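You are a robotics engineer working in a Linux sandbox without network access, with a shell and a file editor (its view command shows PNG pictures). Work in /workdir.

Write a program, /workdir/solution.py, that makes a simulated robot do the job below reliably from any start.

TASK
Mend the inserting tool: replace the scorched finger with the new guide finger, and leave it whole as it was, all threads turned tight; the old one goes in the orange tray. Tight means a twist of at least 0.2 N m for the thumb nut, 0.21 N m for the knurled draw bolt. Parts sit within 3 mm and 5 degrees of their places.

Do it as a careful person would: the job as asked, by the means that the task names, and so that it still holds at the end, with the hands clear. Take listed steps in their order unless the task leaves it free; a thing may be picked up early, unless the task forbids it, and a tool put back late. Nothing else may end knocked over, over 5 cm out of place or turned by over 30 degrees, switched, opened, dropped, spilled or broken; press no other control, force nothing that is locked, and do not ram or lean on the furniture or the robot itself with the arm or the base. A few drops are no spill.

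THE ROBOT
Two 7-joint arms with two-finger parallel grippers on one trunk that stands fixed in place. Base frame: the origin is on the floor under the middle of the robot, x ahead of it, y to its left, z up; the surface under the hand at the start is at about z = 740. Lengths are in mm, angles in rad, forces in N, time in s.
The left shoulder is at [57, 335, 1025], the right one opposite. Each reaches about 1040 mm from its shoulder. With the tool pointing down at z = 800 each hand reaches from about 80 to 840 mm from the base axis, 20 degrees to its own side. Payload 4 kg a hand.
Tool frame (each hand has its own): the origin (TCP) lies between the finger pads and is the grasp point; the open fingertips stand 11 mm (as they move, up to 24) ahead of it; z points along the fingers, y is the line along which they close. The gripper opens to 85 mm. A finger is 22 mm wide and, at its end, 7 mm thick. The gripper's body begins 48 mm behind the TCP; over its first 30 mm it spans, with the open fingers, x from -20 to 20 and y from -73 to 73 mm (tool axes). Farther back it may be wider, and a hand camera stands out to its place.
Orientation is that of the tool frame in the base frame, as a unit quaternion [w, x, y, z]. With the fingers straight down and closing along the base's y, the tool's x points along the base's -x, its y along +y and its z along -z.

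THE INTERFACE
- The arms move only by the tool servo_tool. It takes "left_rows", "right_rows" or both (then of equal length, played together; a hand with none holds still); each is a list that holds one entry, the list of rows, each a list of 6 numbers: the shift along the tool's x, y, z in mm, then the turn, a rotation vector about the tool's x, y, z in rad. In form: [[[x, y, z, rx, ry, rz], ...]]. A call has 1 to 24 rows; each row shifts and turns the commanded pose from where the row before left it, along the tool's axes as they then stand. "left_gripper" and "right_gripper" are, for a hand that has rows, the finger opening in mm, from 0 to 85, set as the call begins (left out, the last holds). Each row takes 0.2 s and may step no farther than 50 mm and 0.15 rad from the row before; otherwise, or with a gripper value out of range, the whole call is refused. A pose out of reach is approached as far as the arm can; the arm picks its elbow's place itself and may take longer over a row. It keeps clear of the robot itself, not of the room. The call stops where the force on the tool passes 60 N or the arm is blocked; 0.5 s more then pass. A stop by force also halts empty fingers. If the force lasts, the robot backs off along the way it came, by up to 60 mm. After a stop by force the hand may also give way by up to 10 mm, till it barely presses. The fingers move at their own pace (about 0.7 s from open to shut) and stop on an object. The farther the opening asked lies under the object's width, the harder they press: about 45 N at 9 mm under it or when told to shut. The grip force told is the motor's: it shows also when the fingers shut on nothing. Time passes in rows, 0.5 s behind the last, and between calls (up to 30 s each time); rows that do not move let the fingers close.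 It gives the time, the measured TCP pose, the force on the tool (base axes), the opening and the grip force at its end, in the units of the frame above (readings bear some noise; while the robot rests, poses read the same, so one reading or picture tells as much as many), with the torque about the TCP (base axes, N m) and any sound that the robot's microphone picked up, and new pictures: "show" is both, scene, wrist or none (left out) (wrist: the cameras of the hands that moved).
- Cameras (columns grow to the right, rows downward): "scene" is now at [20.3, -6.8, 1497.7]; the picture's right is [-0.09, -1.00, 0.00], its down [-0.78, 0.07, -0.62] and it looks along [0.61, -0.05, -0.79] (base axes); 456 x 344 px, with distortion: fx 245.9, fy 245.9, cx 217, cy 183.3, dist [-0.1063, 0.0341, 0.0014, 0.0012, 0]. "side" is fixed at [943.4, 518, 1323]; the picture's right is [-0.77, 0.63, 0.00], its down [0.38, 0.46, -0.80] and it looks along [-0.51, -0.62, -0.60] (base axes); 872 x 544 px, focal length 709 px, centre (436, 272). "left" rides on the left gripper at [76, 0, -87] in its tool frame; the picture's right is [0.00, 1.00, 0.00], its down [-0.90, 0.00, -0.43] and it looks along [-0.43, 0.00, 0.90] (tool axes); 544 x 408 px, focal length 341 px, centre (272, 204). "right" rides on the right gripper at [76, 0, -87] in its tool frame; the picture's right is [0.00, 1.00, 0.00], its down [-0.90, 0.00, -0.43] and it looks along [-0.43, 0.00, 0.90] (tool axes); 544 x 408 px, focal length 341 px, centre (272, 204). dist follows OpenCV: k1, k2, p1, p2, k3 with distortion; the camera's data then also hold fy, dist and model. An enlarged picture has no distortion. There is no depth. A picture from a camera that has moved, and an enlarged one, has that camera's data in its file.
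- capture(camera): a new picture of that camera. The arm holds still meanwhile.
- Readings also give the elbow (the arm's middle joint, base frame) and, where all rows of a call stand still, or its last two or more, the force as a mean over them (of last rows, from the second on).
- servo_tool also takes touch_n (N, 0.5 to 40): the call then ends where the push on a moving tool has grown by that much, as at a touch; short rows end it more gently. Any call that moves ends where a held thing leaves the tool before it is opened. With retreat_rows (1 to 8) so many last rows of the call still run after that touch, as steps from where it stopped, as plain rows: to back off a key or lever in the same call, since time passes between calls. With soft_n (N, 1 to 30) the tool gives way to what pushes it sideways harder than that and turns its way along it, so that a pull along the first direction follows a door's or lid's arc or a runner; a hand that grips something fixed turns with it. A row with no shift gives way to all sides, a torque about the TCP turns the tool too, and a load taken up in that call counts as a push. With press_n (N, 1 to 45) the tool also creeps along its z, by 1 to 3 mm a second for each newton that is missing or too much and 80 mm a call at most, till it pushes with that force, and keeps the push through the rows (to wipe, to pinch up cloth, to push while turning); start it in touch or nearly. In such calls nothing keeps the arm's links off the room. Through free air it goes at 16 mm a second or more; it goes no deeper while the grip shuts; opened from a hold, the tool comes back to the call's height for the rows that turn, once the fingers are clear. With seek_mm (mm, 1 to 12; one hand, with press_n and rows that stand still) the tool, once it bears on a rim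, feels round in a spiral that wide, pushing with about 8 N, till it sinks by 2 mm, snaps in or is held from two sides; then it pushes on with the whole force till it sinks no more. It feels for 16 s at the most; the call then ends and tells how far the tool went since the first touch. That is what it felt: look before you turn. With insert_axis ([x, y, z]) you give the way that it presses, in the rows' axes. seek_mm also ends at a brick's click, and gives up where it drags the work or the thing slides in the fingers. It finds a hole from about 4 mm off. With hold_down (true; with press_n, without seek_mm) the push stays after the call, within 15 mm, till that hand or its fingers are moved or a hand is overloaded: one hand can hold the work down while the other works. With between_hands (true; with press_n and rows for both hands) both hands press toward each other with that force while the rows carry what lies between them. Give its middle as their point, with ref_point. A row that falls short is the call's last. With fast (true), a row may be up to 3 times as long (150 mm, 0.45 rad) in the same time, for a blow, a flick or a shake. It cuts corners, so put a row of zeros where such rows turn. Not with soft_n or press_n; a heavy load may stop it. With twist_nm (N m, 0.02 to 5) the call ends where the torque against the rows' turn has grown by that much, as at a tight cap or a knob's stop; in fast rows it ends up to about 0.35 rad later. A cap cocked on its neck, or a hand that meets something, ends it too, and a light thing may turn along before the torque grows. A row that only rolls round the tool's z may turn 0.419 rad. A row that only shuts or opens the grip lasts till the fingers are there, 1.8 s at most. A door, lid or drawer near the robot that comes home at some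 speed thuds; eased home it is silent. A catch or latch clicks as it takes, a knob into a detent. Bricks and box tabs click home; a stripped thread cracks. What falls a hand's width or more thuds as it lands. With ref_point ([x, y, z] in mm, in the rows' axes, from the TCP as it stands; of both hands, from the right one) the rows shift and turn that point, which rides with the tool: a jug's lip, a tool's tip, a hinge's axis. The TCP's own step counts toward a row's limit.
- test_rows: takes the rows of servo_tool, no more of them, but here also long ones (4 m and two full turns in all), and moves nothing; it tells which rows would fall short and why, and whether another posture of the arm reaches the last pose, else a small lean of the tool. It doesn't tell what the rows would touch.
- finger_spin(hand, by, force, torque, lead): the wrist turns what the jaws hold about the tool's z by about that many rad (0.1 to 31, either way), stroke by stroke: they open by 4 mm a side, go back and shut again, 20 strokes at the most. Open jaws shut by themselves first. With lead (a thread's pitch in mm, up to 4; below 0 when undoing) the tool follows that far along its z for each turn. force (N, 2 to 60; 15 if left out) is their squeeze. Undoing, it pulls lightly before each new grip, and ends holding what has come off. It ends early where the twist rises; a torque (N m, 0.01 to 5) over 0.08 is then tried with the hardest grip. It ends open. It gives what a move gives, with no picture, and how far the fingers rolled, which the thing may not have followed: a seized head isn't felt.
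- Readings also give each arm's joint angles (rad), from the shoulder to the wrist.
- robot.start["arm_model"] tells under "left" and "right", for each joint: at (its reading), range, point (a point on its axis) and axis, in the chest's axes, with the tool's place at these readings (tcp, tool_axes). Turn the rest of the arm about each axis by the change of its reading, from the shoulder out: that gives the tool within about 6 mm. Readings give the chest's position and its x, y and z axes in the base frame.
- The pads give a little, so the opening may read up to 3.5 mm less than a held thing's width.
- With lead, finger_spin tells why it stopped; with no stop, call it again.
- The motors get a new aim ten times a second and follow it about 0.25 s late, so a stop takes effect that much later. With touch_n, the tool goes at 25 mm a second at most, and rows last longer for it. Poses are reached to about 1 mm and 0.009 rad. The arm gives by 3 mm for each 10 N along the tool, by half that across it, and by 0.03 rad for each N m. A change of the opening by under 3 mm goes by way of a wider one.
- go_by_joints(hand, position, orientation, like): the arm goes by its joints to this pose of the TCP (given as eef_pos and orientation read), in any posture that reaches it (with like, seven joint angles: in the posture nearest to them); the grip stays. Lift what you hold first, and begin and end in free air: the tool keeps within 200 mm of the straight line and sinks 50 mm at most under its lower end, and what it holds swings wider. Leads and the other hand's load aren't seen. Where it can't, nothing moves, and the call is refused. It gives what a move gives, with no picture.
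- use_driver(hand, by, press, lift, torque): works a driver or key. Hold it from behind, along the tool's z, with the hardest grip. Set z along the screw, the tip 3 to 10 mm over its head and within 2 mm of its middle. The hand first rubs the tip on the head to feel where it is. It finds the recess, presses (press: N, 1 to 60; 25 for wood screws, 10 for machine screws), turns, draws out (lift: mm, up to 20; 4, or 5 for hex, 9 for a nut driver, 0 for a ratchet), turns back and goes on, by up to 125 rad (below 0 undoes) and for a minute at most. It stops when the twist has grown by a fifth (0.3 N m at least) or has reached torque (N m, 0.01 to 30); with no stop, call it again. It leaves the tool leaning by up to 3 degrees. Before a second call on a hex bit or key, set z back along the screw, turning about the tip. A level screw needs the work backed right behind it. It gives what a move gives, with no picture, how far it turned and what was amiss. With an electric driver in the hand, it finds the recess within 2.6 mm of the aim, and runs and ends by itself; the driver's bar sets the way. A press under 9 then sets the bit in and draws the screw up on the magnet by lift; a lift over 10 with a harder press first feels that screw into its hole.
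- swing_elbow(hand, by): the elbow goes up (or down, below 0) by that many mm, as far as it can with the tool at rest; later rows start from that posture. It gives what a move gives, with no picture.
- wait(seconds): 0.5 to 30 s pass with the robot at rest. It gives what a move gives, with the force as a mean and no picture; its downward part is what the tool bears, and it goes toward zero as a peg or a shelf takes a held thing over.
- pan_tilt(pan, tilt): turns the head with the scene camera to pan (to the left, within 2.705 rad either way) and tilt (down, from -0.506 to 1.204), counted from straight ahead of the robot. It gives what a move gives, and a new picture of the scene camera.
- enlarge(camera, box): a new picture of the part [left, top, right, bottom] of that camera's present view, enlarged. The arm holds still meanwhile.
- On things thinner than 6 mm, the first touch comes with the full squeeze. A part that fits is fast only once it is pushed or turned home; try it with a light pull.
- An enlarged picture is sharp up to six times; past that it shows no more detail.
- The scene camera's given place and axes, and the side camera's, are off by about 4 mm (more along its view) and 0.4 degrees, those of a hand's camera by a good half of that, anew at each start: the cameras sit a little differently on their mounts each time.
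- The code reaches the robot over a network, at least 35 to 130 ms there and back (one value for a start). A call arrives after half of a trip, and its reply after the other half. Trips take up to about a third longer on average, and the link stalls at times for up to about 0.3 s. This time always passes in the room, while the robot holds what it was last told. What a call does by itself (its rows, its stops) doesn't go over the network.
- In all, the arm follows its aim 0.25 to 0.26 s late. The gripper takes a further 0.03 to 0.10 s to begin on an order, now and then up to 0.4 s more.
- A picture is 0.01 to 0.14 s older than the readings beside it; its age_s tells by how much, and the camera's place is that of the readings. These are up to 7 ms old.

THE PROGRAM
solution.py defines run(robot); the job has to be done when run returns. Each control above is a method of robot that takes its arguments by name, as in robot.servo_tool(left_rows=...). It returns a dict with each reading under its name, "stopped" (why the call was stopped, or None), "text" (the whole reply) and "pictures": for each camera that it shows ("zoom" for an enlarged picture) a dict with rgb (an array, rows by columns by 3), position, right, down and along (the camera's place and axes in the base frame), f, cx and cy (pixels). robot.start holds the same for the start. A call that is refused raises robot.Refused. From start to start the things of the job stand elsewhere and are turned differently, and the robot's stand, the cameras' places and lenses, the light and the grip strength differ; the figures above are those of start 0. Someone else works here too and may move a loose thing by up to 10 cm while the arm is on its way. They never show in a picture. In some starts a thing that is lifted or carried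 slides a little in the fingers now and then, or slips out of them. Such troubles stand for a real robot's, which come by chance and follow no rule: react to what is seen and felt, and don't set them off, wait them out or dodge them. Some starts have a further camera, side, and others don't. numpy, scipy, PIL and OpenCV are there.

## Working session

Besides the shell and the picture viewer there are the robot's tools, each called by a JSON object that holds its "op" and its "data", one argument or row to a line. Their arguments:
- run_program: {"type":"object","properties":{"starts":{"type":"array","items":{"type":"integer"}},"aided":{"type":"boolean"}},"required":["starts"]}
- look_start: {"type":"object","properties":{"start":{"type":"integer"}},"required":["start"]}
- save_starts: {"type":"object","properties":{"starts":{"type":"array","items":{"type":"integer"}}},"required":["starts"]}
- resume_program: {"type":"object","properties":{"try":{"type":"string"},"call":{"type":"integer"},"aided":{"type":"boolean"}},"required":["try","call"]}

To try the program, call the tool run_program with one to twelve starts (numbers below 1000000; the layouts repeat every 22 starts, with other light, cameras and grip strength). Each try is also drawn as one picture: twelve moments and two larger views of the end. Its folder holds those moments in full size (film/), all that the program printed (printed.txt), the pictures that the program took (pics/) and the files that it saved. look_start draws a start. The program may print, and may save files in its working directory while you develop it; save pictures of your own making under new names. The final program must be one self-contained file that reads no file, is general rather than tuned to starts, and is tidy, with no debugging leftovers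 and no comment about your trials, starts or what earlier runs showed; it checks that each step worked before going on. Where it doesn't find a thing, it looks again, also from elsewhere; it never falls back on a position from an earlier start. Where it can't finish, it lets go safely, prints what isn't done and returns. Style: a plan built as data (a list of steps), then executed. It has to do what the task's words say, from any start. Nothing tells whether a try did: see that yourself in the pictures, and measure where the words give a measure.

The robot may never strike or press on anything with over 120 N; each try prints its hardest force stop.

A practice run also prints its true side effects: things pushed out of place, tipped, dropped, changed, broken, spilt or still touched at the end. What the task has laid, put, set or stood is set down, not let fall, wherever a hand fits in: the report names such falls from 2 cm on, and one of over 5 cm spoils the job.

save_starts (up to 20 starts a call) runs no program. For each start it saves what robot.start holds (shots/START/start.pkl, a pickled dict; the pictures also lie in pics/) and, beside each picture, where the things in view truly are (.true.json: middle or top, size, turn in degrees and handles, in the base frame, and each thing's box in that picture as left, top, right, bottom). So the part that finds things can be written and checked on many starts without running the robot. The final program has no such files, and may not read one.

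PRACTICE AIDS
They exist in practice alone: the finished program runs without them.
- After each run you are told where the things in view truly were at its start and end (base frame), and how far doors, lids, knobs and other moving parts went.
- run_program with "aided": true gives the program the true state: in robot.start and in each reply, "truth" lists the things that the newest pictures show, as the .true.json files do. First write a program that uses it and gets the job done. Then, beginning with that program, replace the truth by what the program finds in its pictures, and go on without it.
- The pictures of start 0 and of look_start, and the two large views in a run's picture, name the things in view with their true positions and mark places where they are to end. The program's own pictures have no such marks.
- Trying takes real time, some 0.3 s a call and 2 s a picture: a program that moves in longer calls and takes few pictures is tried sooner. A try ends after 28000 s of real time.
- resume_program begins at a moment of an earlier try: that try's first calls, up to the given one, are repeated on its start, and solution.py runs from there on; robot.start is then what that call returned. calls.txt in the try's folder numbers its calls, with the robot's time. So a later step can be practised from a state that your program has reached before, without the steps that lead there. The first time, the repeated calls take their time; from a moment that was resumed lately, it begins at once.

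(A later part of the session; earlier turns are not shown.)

{"op": "run_program", "data": {
  "starts": [0,4,13,21],
  "aided": true
}}

```text
start 0: the program ran to its end; ended at 1179 s after 675 calls; force stops 0; side effects: none; picture: runs/029_start0/film.png
truly, at the start (base frame, mm): guide finger middle [605.0, 80.0, 797.0], turned -90.0 degrees; guide finger middle [622.0, 90.0, 797.0], turned -30.0 degrees; guide finger middle [622.0, 110.0, 797.0], turned 30.0 degrees; guide finger middle [605.0, 120.0, 797.0], turned 90.0 degrees; guide finger middle [665.0, -110.0, 783.0], turned -90.0 degrees; guide finger middle [588.0, 90.0, 797.0], turned -150.0 degrees; clamp ring middle [605.0, 100.0, 784.0], turned -90.0 degrees; bronze stripper middle [605.0, 100.0, 814.0], turned -90.0 degrees; guide cap middle [605.0, 100.0, 839.0], turned -90.0 degrees; thumb nut middle [605.0, 162.0, 798.0], turned -90.0 degrees; thumb nut middle [605.0, 38.0, 799.0], turned -90.0 degrees; knurled draw bolt middle [605.0, 100.0, 818.0], turned -90.0 degrees; scorched finger middle [588.0, 110.0, 797.0], turned 150.0 degrees; orange tray top [564.0, -111.0, 744.0], turned -5.0 degrees; orange tray middle [564.0, -111.0, 755.0], turned -5.0 degrees; inserting tool leaflet middle [814.0, 70.0, 873.0], turned -83.0 degrees
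truly, at the end (base frame, mm): guide finger middle [605.0, 80.0, 797.0], turned -90.0 degrees; guide finger middle [622.0, 90.0, 797.0], turned -30.0 degrees; guide finger middle [622.0, 110.0, 797.0], turned 30.0 degrees; guide finger middle [605.0, 121.0, 797.0], turned 90.0 degrees; guide finger middle [587.0, 111.0, 797.0], turned 150.0 degrees; clamp ring middle [604.0, 100.0, 784.0], turned -90.0 degrees; bronze stripper middle [605.0, 100.0, 814.0], turned -90.0 degrees; guide cap middle [605.0, 100.0, 839.0], turned -90.0 degrees; thumb nut middle [605.0, 162.0, 798.0], turned 63.0 degrees; thumb nut middle [605.0, 38.0, 798.0], turned -4.0 degrees; knurled draw bolt middle [605.0, 100.0, 818.0], turned 14.0 degrees; scorched finger middle [568.0, -108.0, 747.0], turned -67.0 degrees; orange tray top [564.0, -111.0, 744.0], turned -5.0 degrees
done 1179.4 675 {'draw bolt': 28, 'first nut': 41, 'second nut': 41}

start 4: the program ran to its end; ended at 120 s after 60 calls; force stops 0; side effects: it bolt is still touched; picture: runs/029_start4/film.png
truly, at the start (base frame, mm): guide finger middle [696.0, 53.0, 797.0], turned -135.0 degrees; guide finger middle [716.0, 48.0, 797.0], turned -75.0 degrees; guide finger middle [730.0, 62.0, 797.0], turned -15.0 degrees; guide finger middle [605.0, -124.0, 783.0], turned -135.0 degrees; guide finger middle [691.0, 72.0, 797.0], turned 165.0 degrees; clamp ring middle [711.0, 67.0, 784.0], turned -135.0 degrees; bronze stripper middle [711.0, 67.0, 814.0], turned -135.0 degrees; guide cap middle [711.0, 67.0, 839.0], turned -135.0 degrees; thumb nut middle [754.0, 111.0, 798.0], turned -135.0 degrees; thumb nut middle [667.0, 23.0, 799.0], turned -135.0 degrees; knurled draw bolt middle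 [711.0, 67.0, 818.0], turned -135.0 degrees; scorched finger middle [705.0, 86.0, 797.0], turned 105.0 degrees; orange tray top [435.0, -110.0, 744.0], turned -135.0 degrees; orange tray middle [435.0, -110.0, 755.0], turned -135.0 degrees
truly, at the end (base frame, mm): guide finger middle [696.0, 53.0, 797.0], turned -135.0 degrees; guide finger middle [716.0, 48.0, 797.0], turned -75.0 degrees; guide finger middle [605.0, -124.0, 783.0], turned -135.0 degrees; guide finger middle [691.0, 72.0, 797.0], turned 165.0 degrees; clamp ring middle [711.0, 67.0, 784.0], turned -135.0 degrees; bronze stripper middle [711.0, 67.0, 814.0], turned -135.0 degrees; guide cap middle [711.0, 67.0, 839.0], turned -135.0 degrees; thumb nut middle [754.0, 111.0, 798.0], turned -135.0 degrees; thumb nut middle [667.0, 23.0, 799.0], turned -135.0 degrees; scorched finger middle [705.0, 87.0, 797.0], turned 105.0 degrees; orange tray top [435.0, -110.0, 744.0], turned -135.0 degrees; inserting tool leaflet middle [939.0, 36.0, 873.0], turned -130.0 degrees; orange tray middle [435.0, -110.0, 755.0], turned -135.0 degrees
FAILED step 3 set_aside ['draw bolt'] call 60: Trouble the draw bolt does not come free

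start 13: the program ran to its end; ended at 1095 s after 660 calls; force stops 0; side effects: none; picture: runs/029_start13/film.png
truly, at the start (base frame, mm): guide finger middle [505.0, 580.0, 797.0], turned -90.0 degrees; guide finger middle [505.0, 620.0, 797.0], turned 90.0 degrees; guide finger middle [565.0, 390.0, 783.0], turned -90.0 degrees; guide finger middle [488.0, 590.0, 797.0], turned -150.0 degrees; clamp ring middle [505.0, 600.0, 784.0], turned -90.0 degrees; bronze stripper middle [505.0, 600.0, 814.0], turned -90.0 degrees; guide cap middle [505.0, 600.0, 839.0], turned -90.0 degrees; thumb nut middle [505.0, 662.0, 798.0], turned -90.0 degrees; thumb nut middle [505.0, 538.0, 799.0], turned -90.0 degrees; knurled draw bolt middle [505.0, 600.0, 818.0], turned -90.0 degrees; scorched finger middle [488.0, 610.0, 797.0], turned 150.0 degrees; orange tray top [463.0, 387.0, 744.0], turned -52.0 degrees; orange tray middle [463.0, 387.0, 755.0], turned -52.0 degrees; inserting tool leaflet middle [757.0, 518.0, 873.0], turned -91.0 degrees
truly, at the end (base frame, mm): guide finger middle [505.0, 620.0, 797.0], turned 90.0 degrees; guide finger middle [487.0, 610.0, 797.0], turned 150.0 degrees; guide finger middle [487.0, 590.0, 797.0], turned -150.0 degrees; clamp ring middle [505.0, 600.0, 784.0], turned -90.0 degrees; bronze stripper middle [505.0, 600.0, 814.0], turned -90.0 degrees; guide cap middle [505.0, 600.0, 839.0], turned -90.0 degrees; thumb nut middle [505.0, 662.0, 798.0], turned 56.0 degrees; thumb nut middle [505.0, 538.0, 798.0], turned -11.0 degrees; knurled draw bolt middle [505.0, 600.0, 818.0], turned -18.0 degrees; scorched finger middle [464.0, 382.0, 747.0], turned 0.0 degrees; orange tray top [463.0, 387.0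, 744.0], turned -52.0 degrees; orange tray middle [463.0, 387.0, 755.0], turned -52.0 degrees
done 1095.0 660 {'draw bolt': 28, 'first nut': 41, 'second nut': 41}

start 21: the program ran to its end; ended at 385 s after 240 calls; force stops 0; side effects: none; picture: runs/029_start21/film.png
truly, at the start (base frame, mm): guide finger middle [630.0, -405.0, 797.0], turned 180.0 degrees; guide finger middle [640.0, -422.0, 797.0], turned -120.0 degrees; guide finger middle [660.0, -422.0, 797.0], turned -60.0 degrees; guide finger middle [670.0, -405.0, 797.0], turned 0.0 degrees; guide finger middle [440.0, -465.0, 783.0], turned 180.0 degrees; guide finger middle [640.0, -388.0, 797.0], turned 120.0 degrees; clamp ring middle [650.0, -405.0, 784.0], turned 180.0 degrees; bronze stripper middle [650.0, -405.0, 814.0], turned -180.0 degrees; guide cap middle [650.0, -405.0, 839.0], turned 180.0 degrees; thumb nut middle [712.0, -405.0, 798.0], turned 180.0 degrees; thumb nut middle [588.0, -405.0, 799.0], turned -180.0 degrees; knurled draw bolt middle [650.0, -405.0, 818.0], turned 180.0 degrees; scorched finger middle [660.0, -388.0, 797.0], turned 60.0 degrees; orange tray top [460.0, -356.0, 744.0], turned -17.0 degrees; orange tray middle [460.0, -356.0, 755.0], turned -17.0 degrees; inserting tool leaflet middle [710.0, -649.0, 873.0], turned -175.0 degrees
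truly, at the end (base frame, mm): guide finger middle [630.0, -405.0, 797.0], turned -180.0 degrees; guide finger middle [640.0, -422.0, 797.0], turned -120.0 degrees; guide finger middle [660.0, -423.0, 797.0], turned -60.0 degrees; guide finger middle [670.0, -405.0, 797.0], turned 0.0 degrees; guide finger middle [440.0, -465.0, 783.0], turned 180.0 degrees; guide finger middle [640.0, -388.0, 797.0], turned 120.0 degrees; clamp ring middle [650.0, -405.0, 784.0], turned -180.0 degrees; bronze stripper middle [549.0, -241.0, 776.0], turned -177.0 degrees; guide cap middle [650.0, -241.0, 750.0], turned -180.0 degrees; thumb nut middle [712.0, -405.0, 798.0], turned -180.0 degrees; thumb nut middle [470.0, -427.0, 753.0], turned 115.0 degrees; knurled draw bolt middle [765.0, -265.0, 749.0], turned 23.0 degrees; scorched finger middle [660.0, -388.0, 797.0], turned 60.0 degrees; orange tray top [460.0, -355.0, 744.0], turned -16.0 degrees; orange tray middle [460.0, -355.0, 755.0], turned -16.0 degrees; inserting tool leaflet middle [710.0, -649.0, 873.0], turned -175.0 degrees
the fingers did not close on the first nut; trying again
the fingers did not close on the first nut; trying again
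the fingers did not close on the first nut; trying again
the fingers did not close on the first nut; trying again
the fingers did not close on the first nut; trying again
FAILED step 7 set_aside ['first nut'] call 240: Trouble the first nut could not be moved
```

```bash
cd /workdir; tail -42 runs/029_start4/log.txt | cut -c1-260
```

```text
  #43 [92.5] l rows=1: [710.6  67.2 878.4] lean [-0.1 -0.1] y-158 F [-0.2  0.6 -0.2] T 0.01 op 42.0 0 j7 2.3 el [ 442  225 1175]
  #44 [93.7] l rows=1 gripp=0.0: [710.6  67.1 878.4] lean [-0.1 -0.1] y-158 F [ 0.3 -0.3 -0. ] T 0.02 op 28.2 43 j7 2.3 el [ 442  225 1175]
  #45 [94.5] l rows=1: [710.6  67.1 878.4] lean [-0.1 -0.1] y-158 F [ 0.3 -0.8  0.2] T 0.03 op 28.2 44 j7 2.3 el [ 442  225 1175]
  #46 [99.6] l rows=12: [710.6  67.5 879.1] lean [ 0.1 -0.1] y105 F [ 4.5 -2.7 -0.2] T -0.03 op 28.2 44 j7 -2.1 el [ 409  160 1186]
  #47 [100.6] l rows=2 touch=4: [710.6  67.5 879.1] lean [ 0.1 -0.1] y106 F [ 5.3 -3.7 -3.7] T -0.06 op 28.2 44 j7 -2.1 el [ 410  162 1186]
  #48 [101.6] l rows=2: [710.6  67.5 879.1] lean [ 0.1 -0.1] y105 F [ 3.6 -1.2 -0.6] T 0.03 op 28.2 44 j7 -2.1 el [ 410  162 1186]
  #49 [102.6] l rows=1 gripp=42.0: [709.7  67.5 879.6] lean [ 0.1 -0.1] y105 F [ 1.2 -0.4 -0.2] T 0.02 op 42.3 0 j7 -2.1 el [ 406  158 1190]
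  #50 [104.0] l rows=3: [711.2  67.6 913.7] lean [ 0.1 -0.1] y105 F [-0.2 -0.2  0.2] T 0.0 op 42.3 0 j7 -2.2 el [ 416  170 1182]
=== 3 set_aside ['draw bolt'] call 50 t=104.0
> choose draw bolt cost 4.8 left gripyaw 225 tilt 55 off [ 10.4  10.4 100.3] to [483.1  39.1 743.2] yaw 127 tilt 83 posture [85.9  1.1  1.9] [79.1  1.4 -0.8] 0.2s
  #51 [106.5] l rows=7 gripp=85.0: [521.1  58.8 902.8] lean [-0.1 -0.1] y60 F [-0.3 -0.3  0.6] T 0.02 op 85.0 0 j7 -1.4 el [ 262  164 1354]
  #52 capture left None
  #53 capture side None
> take draw bolt tool TRUE-belief [ 0.6 -0.6 -1.9] at [711.0, 67.0, 821.0] yaw -161.0 (belief 45) tilt 0
  #54 [107.7] l rows=1: [522.2  58.7 917.7] lean [-0.2 -0.1] y60 F [ 0.1  0.3 -0.2] T 0.04 op 85.0 0 j7 -1.4 el [ 258  168 1359]
  #55 [113.0] l rows=23 gripp=42.0: [710.3  82.9 909.2] lean [  0.5 -46.9] y-90 F [0.3 0.4 1.5] T -0.03 op 42.8 0 j7 1.7 el [ 428  442 1190]
  #56 [114.0] l rows=2: [710.3  82.7 909.4] lean [  0.6 -46.8] y-90 F [-0.3 -0.4  0.1] T -0.01 op 42.8 0 j7 1.7 el [ 428  442 1190]
  #57 [116.0] l rows=7 touch=5: [710.2  81.8 874. ] lean [  0.5 -46.8] y-90 F [0.7 0.6 0.2] T 0.04 op 42.8 0 j7 1.7 el [ 438  445 1170]
  #58 [117.2] l rows=1 gripp=0.0: [710.6  81.6 873.8] lean [  0.3 -47. ] y-90 F [ 0.2 -0.1  0.3] T 0.0 op 27.8 44 j7 1.7 el [ 438  442 1170]
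  #59 [118.3] l rows=18 touch=8: [710.5  81.6 873.8] lean [  0.2 -46.9] y-90 F [-0.3  1.9  0.4] T 0.0 op 27.8 44 j7 1.7 el [ 439  441 1169] stopped in row 3 (left hand): the force on the tool changed by as much as was asked; the commanded pose now li
  #60 [119.7] l rows=18 touch=14: [710.5  81.4 874. ] lean [  0.3 -46.7] y-90 F [-0.2  0.8  0. ] T 0.0 op 27.8 44 j7 1.7 el [ 438  442 1170] stopped in row 4 (left hand): the force on the tool changed by as much as was asked; the commanded pose now li
Traceback (most recent call last):
  File "solution.py", line 1438, in run
    try:getattr(w,skill)(*names)
        ~~~~~~~~~~~~~~~~^^^^^^^^
  File "solution.py", line 1253, in set_aside
    self.persist(thing, attempt)
    ~~~~~~~~~~~~^^^^^^^^^^^^^^^^
  File "solution.py", line 1104, in persist
    if attempt():
       ~~~~~~~^^
  File "solution.py", line 1249, in attempt
    self.take(thing, move.grip)
    ~~~~~~~~~^^^^^^^^^^^^^^^^^^
  File "solution.py", line 1406, in g
    t=time.time();r=f(*a,**k)
                    ~^^^^^^^^
  File "solution.py", line 1021, in take
    raise Trouble(f"the {thing.name} does not come free")
<run_path>.Trouble: the draw bolt does not come free

!! FAILED step 3 set_aside ['draw bolt'] call 60: Trouble the draw bolt does not come free
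```

```bash
cd /workdir; grep -n '^===' runs/029_start21/log.txt; awk '/^=== 7/{f=1} f' runs/029_start21/log.txt | head -34 | cut -c1-240; echo ...; awk '/^=== 6/{f=1} /^=== 7/{f=0} f' runs/029_start21/log.txt | tail -22 | cut -c1-240
```

```text
1:=== 0 find_tool [] call 0 t=0
17:=== 1 survey [] call 13 t=29.0
25:=== 2 unscrew ['draw bolt'] call 17 t=34.8
77:=== 3 set_aside ['draw bolt'] call 68 t=125.6
98:=== 4 set_aside ['guide cap'] call 82 t=153.8
117:=== 5 set_aside ['stripper'] call 94 t=172.7
137:=== 6 unscrew ['first nut'] call 107 t=192.1
220:=== 7 set_aside ['first nut'] call 189 t=331.7
=== 7 set_aside ['first nut'] call 189 t=331.7
> choose first nut cost 1.9 right gripyaw 0 tilt 0 off [ 0.   0.  30.1] to [ 528.5 -501.8  739.8] yaw 0 tilt 0 posture [191.4   1.    0.2] [233.2   0.8   0.1] 0.3s
  #190 [334.0] r rows=7 gripp=85.0: [ 528.6 -506.9  902.9] lean [0.1 0.1] y100 F [-0.6  0.1  0.3] T 0.0 op 85.3 0 j7 1.5 el [ 239 -597 1300]
  #191 capture right None
  #192 capture side None
> take first nut tool TRUE-belief [ 0.8 -2.8  0.8] at [588.0, -409.0, 805.0] yaw 21.0 (belief 0) tilt 9
  #193 [337.5] r rows=14 gripp=33.0: [ 586.9 -406.5  860.6] lean [-0.3 -0.1] y-0 F [ 0.4  0.1 -0.3] T -0.02 op 33.3 0 j7 -0.3 el [ 321 -485 1316]
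  #194 [339.5] r rows=7 touch=5: [ 587.6 -407.2  825.7] lean [-0.2 -0.2] y-0 F [-0.3 -2.7  1. ] T -0.01 op 33.5 2 j7 -0.3 el [ 336 -488 1303]
  #195 [340.4] r rows=2: [ 587.8 -406.7  825.9] lean [-0.1 -0.3] y-0 F [ 1.1 -3.4  0. ] T -0.01 op 33.5 2 j7 -0.3 el [ 336 -487 1301]
  #196 [341.4] r rows=2: [ 587.8 -406.7  826. ] lean [-0.1 -0.3] y-0 F [ 1.4 -2.8  1.4] T 0.02 op 33.5 2 j7 -0.3 el [ 336 -487 1301]
  #197 [342.5] r rows=1 gripp=0.0: [ 587.2 -412.2  827. ] lean [-0.  -0.9] y-0 F [ 0.6 -7.7  2.8] T -0.02 op 18.4 41 j7 -0.3 el [ 334 -486 1303]
  #198 [343.9] r rows=1 gripp=33.0: [ 587.3 -412.2  826.6] lean [-0.1 -1. ] y-0 F [-0.  -0.7 -0.1] T 0.0 op 33.5 0 j7 -0.3 el [ 334 -485 1306]
  #199 [345.1] r rows=3: [ 586.7 -405.   861.3] lean [ 0.1 -0.3] y-0 F [-0.7  0.5 -0.2] T 0.0 op 33.5 0 j7 -0.3 el [ 321 -481 1318]
!! the fingers did not close on the first nut; trying again
  #200 capture side None
> recover first nut tool TRUE-belief [-105.2  -34.8  -50.2] at [482.0, -441.0, 754.0] yaw 120.0 (belief 0) tilt 76
> choose first nut cost 1.9 right gripyaw 0 tilt 0 off [ 0.   0.  30.1] to [ 528.5 -501.8  739.8] yaw 0 tilt 0 posture [191.4   1.    0.2] [233.2   0.8   0.1] 0.3s
  #201 [347.0] r rows=4 gripp=85.0: [ 522.9 -498.3  902.3] lean [0.1 0.5] y-20 F [0.6 0.6 0.4] T 0.03 op 84.8 0 j7 -0.3 el [ 245 -507 1359]
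  #202 capture right None
  #203 capture side None
> take first nut tool TRUE-belief [124.8   1.2  -6.2] at [712.0, -405.0, 798.0] yaw -180.0 (belief 0) tilt 0
  #204 [348.6] r rows=4 gripp=33.0: [ 586.5 -404.8  860.6] lean [0.2 0.1] y-0 F [ 0.  -0.2 -0.1] T -0.01 op 33.3 0 j7 -0.3 el [ 320 -481 1318]
  #205 [349.6] r rows=2: [ 587.  -405.6  860.2] lean [0.2 0.1] y-0 F [ 0.7 -0.3  0.4] T 0.0 op 33.3 0 j7 -0.3 el [ 320 -481 1318]
  #206 [350.6] r rows=2: [ 587.2 -407.3  860.3] lean [0.2 0.1] y-0 F [-0.2  0.1 -0.6] T -0.02 op 33.3 0 j7 -0.3 el [ 318 -484 1319]
  #207 [352.5] r rows=7 touch=5: [ 586.7 -406.6  824.8] lean [0.1 0.1] y-0 F [-0.6  0.  -1. ] T -0.03 op 33.3 0 j7 -0.3 el [ 332 -485 1305]
  #208 [353.7] r rows=1 gripp=0.0: [ 586.7 -406.9  825.2] lean [-0.5  0.3] y0 F [-0.3 -0.1 -0.1] T 0.04 op 0.0 30 j7 -0.3 el [ 334 -491 1304]
  #209 [354.8] r rows=1 gripp=33.0: [ 586.7 -406.8  825.2] lean [-0.5  0.3] y0 F [-0.1 -0.   0.3] T 0.02 op 32.9 0 j7 -0.3 el [ 334 -491 1304]
  #210 [356.0] r rows=3: [ 587.3 -406.5  860.3] lean [-0.3  0.3] y0 F [-0.1 -0.6  0.3] T 0.0 op 32.9 0 j7 -0.2 el [ 321 -483 1314]
!! the fingers did not close on the first nut; trying again
  #211 capture side None
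> recover first nut tool TRUE-belief [124.8   1.2  -6.2] at [712.0, -405.0, 798.0] yaw -180.0 (belief 0) tilt 0
> choose first nut cost 1.9 right gripyaw 0 tilt 0 off [ 0.   0.  30.1] to [ 528.5 -501.8  739.8] yaw 0 tilt 0 posture [191.4   1.    0.2] [233.2   0.8   0.1] 0.3s
  #212 [357.7] r rows=4 gripp=85.0: [ 523.8 -500.2  903.4] lean [0.2 0.1] y-20 F [0. 0. 0.] T 0.0 op 84.9 0 j7 -0.3 el [ 245 -503 1364]
  #213 capture right None
...
  #168 [298.5] r rows=2 touch=4: [ 587.2 -404.5  824.4] lean [ 0.2 -0.1] y143 F [-1.7  0.5  0.1] T 0.02 op 25.7 41 j7 1.9 el [ 338 -565 1240] stopped in row 2 (right hand): the force on the tool changed by as much as was asked; the commande
  #169 [299.3] r rows=1: [ 587.2 -404.5  824.4] lean [ 0.1 -0. ] y142 F [-1.4  5.6 -1. ] T 0.02 op 25.7 41 j7 1.9 el [ 338 -565 1240]
  #170 [300.7] r rows=1 gripp=33.0: [ 587.3 -404.6  824.6] lean [0.1 0.1] y142 F [-0.   0.4 -0.5] T -0.01 op 33.3 0 j7 1.9 el [ 338 -565 1241]
  #171 [305.0] r rows=12: [ 588.3 -407.3  823.9] lean [ 0.2 -0.1] y-122 F [-0.3  0.8  0.7] T 0.02 op 33.3 0 j7 -1.3 el [ 386 -195 1249]
  #172 [305.7] r rows=1: [ 587.2 -408.2  824. ] lean [ 0.2 -0.1] y-122 F [0.5 0.1 0. ] T -0.01 op 33.3 0 j7 -1.3 el [ 387 -195 1253]
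  #173 [306.7] r rows=2: [ 587.1 -406.4  824.2] lean [-0.4 -0.2] y-121 F [-0.5 -0.3 -0.3] T 0.0 op 33.3 0 j7 -1.3 el [ 388 -195 1254]
  #174 [307.8] r rows=1 gripp=0.0: [ 587.2 -406.5  823.3] lean [-0.4 -0.2] y-121 F [ 0.7 -0.4  0.2] T -0.04 op 24.8 41 j7 -1.3 el [ 388 -198 1249]
  #175 [308.6] r rows=1: [ 587.2 -406.5  823.3] lean [-0.4 -0.2] y-121 F [ 2.  -1.5  0. ] T 0.0 op 24.8 40 j7 -1.3 el [ 388 -195 1249]
  #176 [312.7] r rows=12: [ 586.8 -403.9  824.1] lean [-0.1  0. ] y143 F [-0.6  4.5 -0.2] T -0.04 op 24.8 40 j7 1.9 el [ 340 -561 1245]
  #177 [313.9] r rows=2 touch=4: [ 586.8 -403.9  824.1] lean [-0.1  0. ] y143 F [ 0.5  3.3 -0.4] T 0.03 op 24.8 41 j7 2.0 el [ 336 -558 1246] stopped in row 2 (right hand): the force on the tool changed by as much as was asked; the commande
  #178 [314.6] r rows=1: [ 586.8 -404.   824.1] lean [-0.3  0.2] y142 F [-1.8  7.7 -0.4] T -0.04 op 24.8 41 j7 1.9 el [ 340 -557 1244]
  #179 [316.0] r rows=1 gripp=33.0: [ 586.9 -404.   824.2] lean [-0.3  0.2] y143 F [-0.2  0.3  0.1] T -0.02 op 33.1 0 j7 2.0 el [ 338 -560 1246]
  #180 [320.2] r rows=12: [ 588.1 -408.3  824.1] lean [ 0.1 -0.2] y-122 F [-0.3  0.3 -0.1] T 0.02 op 33.1 0 j7 -1.3 el [ 393 -183 1233]
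  #181 [320.9] r rows=1: [ 587.7 -408.7  823.9] lean [-0.1 -0.1] y-121 F [ 0.3 -0.6 -0.2] T -0.03 op 33.1 0 j7 -1.3 el [ 393 -181 1236]
  #182 [321.9] r rows=2: [ 587.  -406.4  823.9] lean [-0.  -0.2] y-122 F [ 0.8 -0.1 -0.5] T 0.0 op 33.1 0 j7 -1.3 el [ 393 -182 1235]
  #183 [322.9] r rows=1 gripp=0.0: [ 587.2 -406.5  824. ] lean [ 0.1 -0.1] y-121 F [0.2 0.2 0.1] T -0.02 op 26.2 41 j7 -1.3 el [ 393 -182 1235]
  #184 [323.6] r rows=1: [ 587.2 -406.5  824. ] lean [ 0.1 -0.1] y-122 F [ 0.8 -0.1  0.5] T -0.01 op 26.2 41 j7 -1.3 el [ 393 -182 1235]
  #185 [327.7] r rows=12: [ 586.7 -404.5  824. ] lean [0.1 0.3] y143 F [-2.   4.2  0.4] T 0.03 op 26.2 41 j7 1.9 el [ 339 -577 1220]
  #186 [328.7] r rows=2 touch=4: [ 586.9 -406.8  827. ] lean [ 0.2 -0.1] y142 F [ 0.2  1.1 -0.2] T 0.01 op 26.2 41 j7 1.9 el [ 335 -576 1226]
  #187 [329.6] r rows=2: [ 586.9 -406.7  825.1] lean [ 0.1 -0. ] y142 F [-0.4 -0.1  1.7] T -0.01 op 26.2 41 j7 1.9 el [ 335 -576 1226]
  #188 [330.6] r rows=1 gripp=33.0: [ 587.1 -406.7  823.8] lean [-0.3 -0.4] y142 F [ 0.3 -0.1  0.2] T 0.03 op 32.8 0 j7 1.9 el [ 341 -575 1224]
  #189 [331.7] r rows=3: [ 587.1 -406.6  859.4] lean [-0.3 -0.4] y142 F [ 0.7  0.8 -0.5] T 0.0 op 32.8 0 j7 1.9 el [ 330 -569 1242]
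```

```bash
cd /workdir; grep -E '^(>|!!|===)' runs/029_start0/log.txt | awk '/^=== 6/{f=1} f' | cut -c1-190
```

```text
=== 6 unscrew ['first nut'] call 110 t=205.9
=== 7 set_aside ['first nut'] call 189 t=352.0
> choose first nut cost 2.3 left gripyaw 180 tilt 0 off [ 0.   0.  30.1] to [443.4 -46.9 739.5] yaw 90 tilt 0 posture [108.    1.1   0.9] [194.8   0.8   0.4] 0.3s
> take first nut tool TRUE-belief [ 0.2 -0.2  1. ] at [605.0, 39.0, 805.0] yaw 123.0 (belief 90) tilt 0
> taken first nut TRUE-belief [-0.3 -0.8  0.5] at [604.0, 38.0, 817.0] yaw 125.0 (belief 90) tilt 0
> lower TRUE-belief [-0.1 -0.6  0.7] at [442.0, -47.0, 767.0] yaw 125.0 (belief 90) tilt 1
> height -0.3
> released first nut TRUE-belief [-0.1 -0.2 -0. ] at [443.0, -47.0, 748.0] yaw 125.0 (belief 90) tilt 0
=== 8 unscrew ['second nut'] call 203 t=373.7
=== 9 set_aside ['second nut'] call 280 t=513.0
> choose second nut cost 1.5 left gripyaw 180 tilt 0 off [ 0.   0.  30.1] to [643.4 253.1 739.5] yaw 90 tilt 0 posture [155.3   1.    1. ] [144.1   1.    1.1] 0.2s
> take second nut tool TRUE-belief [ 0.5 -1.2 -0.1] at [605.0, 162.0, 804.0] yaw 121.0 (belief 90) tilt 0
> taken second nut TRUE-belief [-0.1 -1.  -0.5] at [604.0, 163.0, 818.0] yaw 120.0 (belief 90) tilt 0
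> lower TRUE-belief [-0.5 -1.4 -0.2] at [643.0, 252.0, 768.0] yaw 120.0 (belief 90) tilt 1
> height 0.3
> released second nut TRUE-belief [-0.3 -1.4 -0. ] at [643.0, 252.0, 748.0] yaw 120.0 (belief 90) tilt 0
=== 10 set_aside ['clamp ring'] call 294 t=534.5
> choose clamp ring cost 3.8 left gripyaw 180 tilt 0 off [ 0.   0.  22.3] to [583.4 493.1 739.5] yaw 90 tilt 0 posture [138.6   1.    0.9] [184.9   0.9   1.5] 0.0s
> take clamp ring tool TRUE-belief [ 0.4 -1.2  0.5] at [605.0, 100.0, 784.0] yaw -90.0 (belief 90) tilt 0
> taken clamp ring TRUE-belief [ 0.6 -0.6  0.7] at [605.0, 101.0, 851.0] yaw -90.0 (belief 90) tilt 0
> lower TRUE-belief [ 0.6 -1.3  0.3] at [583.0, 491.0, 767.0] yaw -90.0 (belief 90) tilt 0
> height -0.0
> released clamp ring TRUE-belief [-0.5 -1.2  0.5] at [583.0, 492.0, 746.0] yaw -90.0 (belief 90) tilt 0
=== 11 find_scorched [] call 309 t=561.7
=== 12 discard ['scorched finger'] call 313 t=568.0
> choose scorched finger cost 2.2 left gripyaw 90 tilt 0 off [ 0.   0.  76.5] to [599.7 -94.7 744. ] yaw -68 tilt 62 posture [152.1   1.    1.4] [128.    1.4  -2.4] 0.3s
> fit ['TRAY'] score 0.91 support 0.99 [ 564.4 -109.1  736.9] moved [ 0.6  0.6 -0. ]
> located tray [ 564.4 -109.1  736.9] TRUE-belief [-0.4 -1.9  3.1] at [564.0, -111.0, 755.0] yaw -5.0 (belief -5) tilt 0
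> choose scorched finger cost 2.2 left gripyaw 90 tilt 0 off [ 0.   0.  76.5] to [600.4 -94.1 743.9] yaw -68 tilt 62 posture [152.1   1.    1.4] [128.3   1.4  -2.4] 0.3s
> choose scorched finger cost 2.2 left gripyaw 90 tilt 0 off [ 0.   0.  76.5] to [600.4 -94.1 743.9] yaw -68 tilt 62 posture [152.1   1.    1.4] [128.3   1.4  -2.4] 0.2s
> take scorched finger tool TRUE-belief [ 0.7 -1.2  0.2] at [588.0, 110.0, 797.0] yaw 150.0 (belief 150) tilt 0
> taken scorched finger TRUE-belief [-0.1 -1.   0. ] at [586.0, 111.0, 867.0] yaw 150.0 (belief 150) tilt 0
> lower TRUE-belief [-0.5  0.2  1.1] at [569.0, -105.0, 784.0] yaw -67.0 (belief -67) tilt 62
> height 0.9
> released scorched finger TRUE-belief [ -1.1  -0.7 -15.1] at [568.0, -108.0, 747.0] yaw -67.0 (belief -68) tilt 90
=== 13 fit ['new finger'] call 329 t=595.2
> choose new finger cost 2.2 left gripyaw 90 tilt 12 off [-0.  -3.  76.2] to [587.3 111.2 758. ] yaw 150 tilt 0 posture [34.4  1.2 -0.9] [141.3   1.1   1.7] 0.1s
> fit ['HOLDER'] score 0.92 support 0.74 [ 665.1 -109.   739.5] moved [ 0.4 -0.6 -0. ]
> located holder [ 665.1 -109.   739.5] 
> choose new finger cost 2.2 left gripyaw 90 tilt 12 off [-0.  -3.  76.2] to [587.3 111.2 758. ] yaw 150 tilt 0 posture [34.   1.2 -0.8] [141.3   1.1   1.7] 0.0s
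> take new finger holder TRUE-belief [-0.1 -1.   0.7] at [665.0, -110.0, 783.0] yaw -90.0 (belief -90) tilt 0
> taken new finger TRUE-belief [-0.2 -0.2  0.3] at [665.0, -108.0, 853.0] yaw -90.0 (belief -90) tilt 0
> lower TRUE-belief [0.  0.6 0.8] at [588.0, 112.0, 867.0] yaw 150.0 (belief 150) tilt 0
> height -0.4
> released new finger TRUE-belief [ 0.7 -1.2  0.2] at [588.0, 110.0, 797.0] yaw 150.0 (belief 150) tilt 0
=== 14 fit ['clamp ring'] call 346 t=625.5
> choose clamp ring cost 0.2 left gripyaw 180 tilt 0 off [ 0.   0.  22.3] to [604.6 101.2 777.5] yaw 90 tilt 0 posture [184.8   0.9   1.5] [138.6   1.    0.9] 0.1s
> fit ['RING'] score 0.49 support 0.32 [582.6 489.5 739.5] moved [-0.1  1.5 -0. ]
> fit ['RING'] score 0.51 support 0.12 [351.2 670.2 739.5] moved [ 2.5 -1.4 -0. ]
> fit ['RING'] score 0.33 support 0.59 [582.9 493.1 739.6] moved [-0.7 -0.1  0. ]
> fit ['RING'] score 0.47 support 0.13 [355.3 350.7 739.5] moved [ 4.7  0.1 -0. ]
> fit ['RING'] score 0.59 support 0.76 [582.  493.3 739.5] moved [-1.6  0.2 -0. ]
> fit ['RING'] score 0.44 support 0.29 [584.2 499.6 739.5] moved [-1.2  1.6  0. ]
> fit ['RING'] score 0.49 support 0.11 [351.  449.5 739.5] moved [ 0.2  4.6 -0. ]
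> fit ['RING'] score 0.53 support 0.31 [584.2 486.3 739.5] moved [ 0.3 -2.1 -0. ]
> fit ['RING'] score 0.53 support 0.30 [584.2 486.2 739.5] moved [ 0.  -0.9 -0. ]
> fit ['RING'] score 0.51 support 0.71 [583.4 492.8 739.5] moved [-2.5 -4.6 -0. ]
> fit ['RING'] score 0.49 support 0.57 [583.1 493.7 739.6] moved [-0.7  3.4  0. ]
> located clamp ring [583.1 493.7 739.6] TRUE-belief [-0.1 -1.7  0.4] at [583.0, 492.0, 746.0] yaw -90.0 (belief 90) tilt 0
> choose clamp ring cost 0.2 left gripyaw 180 tilt 0 off [ 0.   0.  22.3] to [604.6 101.2 777.5] yaw 90 tilt 0 posture [185.    0.9   1.5] [138.6   1.    0.9] 0.1s
> take clamp ring table TRUE-belief [-0.1 -1.7  0.4] at [583.0, 492.0, 746.0] yaw -90.0 (belief 90) tilt 0
> taken clamp ring TRUE-belief [-0.2 -1.3  0.5] at [583.0, 494.0, 761.0] yaw -90.0 (belief 90) tilt 0
> lower TRUE-belief [ 0.3 -1.2  0.5] at [605.0, 100.0, 853.0] yaw -90.0 (belief 90) tilt 0
> height 0.1
> released clamp ring TRUE-belief [ 0.4 -1.2  0.5] at [605.0, 100.0, 784.0] yaw -90.0 (belief 90) tilt 0
=== 15 fit ['second nut'] call 374 t=673.4
> choose second nut cost 0.3 left gripyaw 240 tilt 0 off [ 0.   0.  30.1] to [604.5 163.2 795.6] yaw 90 tilt 0 posture [144.3   1.    0.1] [155.3   1.   -0.1] 1.6s
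> fit ['NUT'] score 0.91 support 0.64 [642.9 253.2 739.6] moved [-0.4 -0.2  0. ]
> located second nut [642.9 253.2 739.6] TRUE-belief [ 0.1 -1.2 -0.1] at [643.0, 252.0, 748.0] yaw 120.0 (belief 90) tilt 0
> choose second nut cost 0.3 left gripyaw 240 tilt 0 off [ 0.   0.  30.1] to [604.5 163.2 795.6] yaw 90 tilt 0 posture [144.7   1.    0.1] [155.3   1.   -0.1] 1.2s
> take second nut table TRUE-belief [ 0.1 -1.2 -0.1] at [643.0, 252.0, 748.0] yaw 120.0 (belief 90) tilt 0
> taken second nut TRUE-belief [ 0.7 -0.4  0.1] at [643.0, 254.0, 763.0] yaw 120.0 (belief 90) tilt 1
> lower TRUE-belief [ 1.  -0.6  0. ] at [606.0, 163.0, 818.0] yaw 120.0 (belief 90) tilt 1
> height -0.1
> released second nut TRUE-belief [ 0.5 -1.2 -0.1] at [605.0, 162.0, 804.0] yaw 118.0 (belief 90) tilt 0
=== 16 screw_on ['second nut'] call 390 t=696.6
=== 17 fit ['first nut'] call 469 t=833.5
> choose first nut cost 0.2 left gripyaw 210 tilt 0 off [ 0.   0.  30.1] to [604.8  39.2 795.5] yaw 90 tilt 0 posture [195.1   0.8  -0.1] [108.    1.1   0.3] 2.0s
> fit ['NUT'] score 0.88 support 0.59 [442.9 -46.4 739.6] moved [-0.2 -0.2  0. ]
> located first nut [442.9 -46.4 739.6] TRUE-belief [ 0.1 -0.6 -0.1] at [443.0, -47.0, 748.0] yaw 125.0 (belief 90) tilt 0
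> choose first nut cost 0.2 left gripyaw 210 tilt 0 off [ 0.   0.  30.1] to [604.8  39.2 795.5] yaw 90 tilt 0 posture [195.5   0.8  -0.1] [108.    1.1   0.3] 1.0s
> take first nut table TRUE-belief [ 0.1 -0.6 -0.1] at [443.0, -47.0, 748.0] yaw 125.0 (belief 90) tilt 0
> taken first nut TRUE-belief [ 0.3 -0.3  0.7] at [443.0, -47.0, 763.0] yaw 125.0 (belief 90) tilt 0
> lower TRUE-belief [ 0.7 -0.6  0.7] at [605.0, 39.0, 818.0] yaw 125.0 (belief 90) tilt 0
> height 0.3
> released first nut TRUE-belief [ 0.2 -1.2  1. ] at [605.0, 38.0, 805.0] yaw 126.0 (belief 90) tilt 0
=== 18 screw_on ['first nut'] call 485 t=858.2
=== 19 fit ['stripper'] call 573 t=1007.1
> choose stripper cost 1.1 left gripyaw 240 tilt 0 off [ 0.  0. 84.] to [604.6 101.2 777.5] yaw 90 tilt 0 posture [268.1   0.8  -0.1] [126.8   1.2  -0.1] 0.8s
> fit ['STRIPPER'] score 0.89 support 0.66 [504.1 233.  739.5] moved [ 0.4 -0.3 -0. ]
> located stripper [504.1 233.  739.5] TRUE-belief [-0.1  0.   1. ] at [504.0, 233.0, 776.0] yaw -89.0 (belief 90) tilt 0
> choose stripper cost 1.1 left gripyaw 240 tilt 0 off [ 0.  0. 84.] to [604.6 101.2 777.5] yaw 90 tilt 0 posture [267.8   0.8  -0.1] [126.8   1.2  -0.1] 0.4s
> take stripper table TRUE-belief [-0.1  0.   1. ] at [504.0, 233.0, 776.0] yaw -89.0 (belief 90) tilt 0
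> taken stripper TRUE-belief [-0.4 -0.5  0.5] at [504.0, 233.0, 791.0] yaw -89.0 (belief 90) tilt 0
> lower TRUE-belief [ 0.1 -0.1  1. ] at [605.0, 101.0, 882.0] yaw -89.0 (belief 90) tilt 0
> height -0.0
> released stripper TRUE-belief [ 0.4 -0.2  1. ] at [605.0, 101.0, 814.0] yaw -89.0 (belief 90) tilt 0
=== 20 fit ['guide cap'] call 589 t=1031.0
> choose guide cap cost 0.3 left gripyaw 210 tilt 0 off [ 0.   0.  23.9] to [604.6 101.2 828. ] yaw 90 tilt 0 posture [260.1   0.7  -0.1] [129.    1.1   0.4] 2.0s
> fit ['CAP'] score 0.96 support 0.86 [443.4  54.8 739.5] moved [ 0.3  0.2 -0. ]
> located guide cap [443.4  54.8 739.5] TRUE-belief [ 0.6 -1.8 -0.3] at [444.0, 53.0, 750.0] yaw -90.0 (belief 90) tilt 0
> choose guide cap cost 0.3 left gripyaw 210 tilt 0 off [ 0.   0.  23.9] to [604.6 101.2 828. ] yaw 90 tilt 0 posture [260.8   0.7  -0.1] [129.    1.1   0.4] 1.0s
> take guide cap table TRUE-belief [ 0.6 -1.8 -0.3] at [444.0, 53.0, 750.0] yaw -90.0 (belief 90) tilt 0
> taken guide cap TRUE-belief [ 0.2 -1.1  0.3] at [443.0, 55.0, 765.0] yaw -90.0 (belief 90) tilt 0
> lower TRUE-belief [ 0.8 -1.3 -0.2] at [605.0, 100.0, 872.0] yaw -90.0 (belief 90) tilt 0
> height 2.4
> released guide cap TRUE-belief [ 0.4 -1.2  2.2] at [605.0, 100.0, 841.0] yaw -90.0 (belief 90) tilt 0
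=== 21 fit ['draw bolt'] call 607 t=1058.0
> choose draw bolt cost 3.0 left gripyaw 345 tilt 55 off [ 14.2  -3.8 100.3] to [604.7 101.3 773.9] yaw 90 tilt 0 posture [181.4   0.9   2. ] [120.5   1.3  -1. ] 0.0s
> fit ['BOLT'] score 0.73 support 0.49 [584.7 266.  742.7] moved [-0.9 -0.6 -0. ]
> located draw bolt [584.7 266.  742.7] TRUE-belief [-1.1 -1.1  0.4] at [582.0, 313.0, 749.0] yaw -166.0 (belief -23) tilt 82
> choose draw bolt cost 3.0 left gripyaw 345 tilt 55 off [ 14.2  -3.8 100.3] to [604.7 101.3 773.9] yaw 90 tilt 0 posture [188.1   0.9   1.9] [120.5   1.3  -1. ] 0.0s
> take draw bolt table TRUE-belief [-1.1 -1.1  0.4] at [582.0, 313.0, 749.0] yaw -166.0 (belief -23) tilt 82
> taken draw bolt TRUE-belief [-0.5 -0.6  0.1] at [582.0, 313.0, 764.0] yaw -167.0 (belief -23) tilt 82
> lower TRUE-belief [ 0.6  0.8 -1.4] at [605.0, 102.0, 909.0] yaw 44.0 (belief 90) tilt 1
> height 0.8
> released draw bolt TRUE-belief [ 0.4 -1.2 -0.4] at [605.0, 100.0, 822.0] yaw 44.0 (belief 90) tilt 0
=== 22 screw_on ['draw bolt'] call 622 t=1084.9
=== 23 withdraw [] call 674 t=1175.6
!! done 1179.4 675 {'draw bolt': 28, 'first nut': 41, 'second nut': 41}
```

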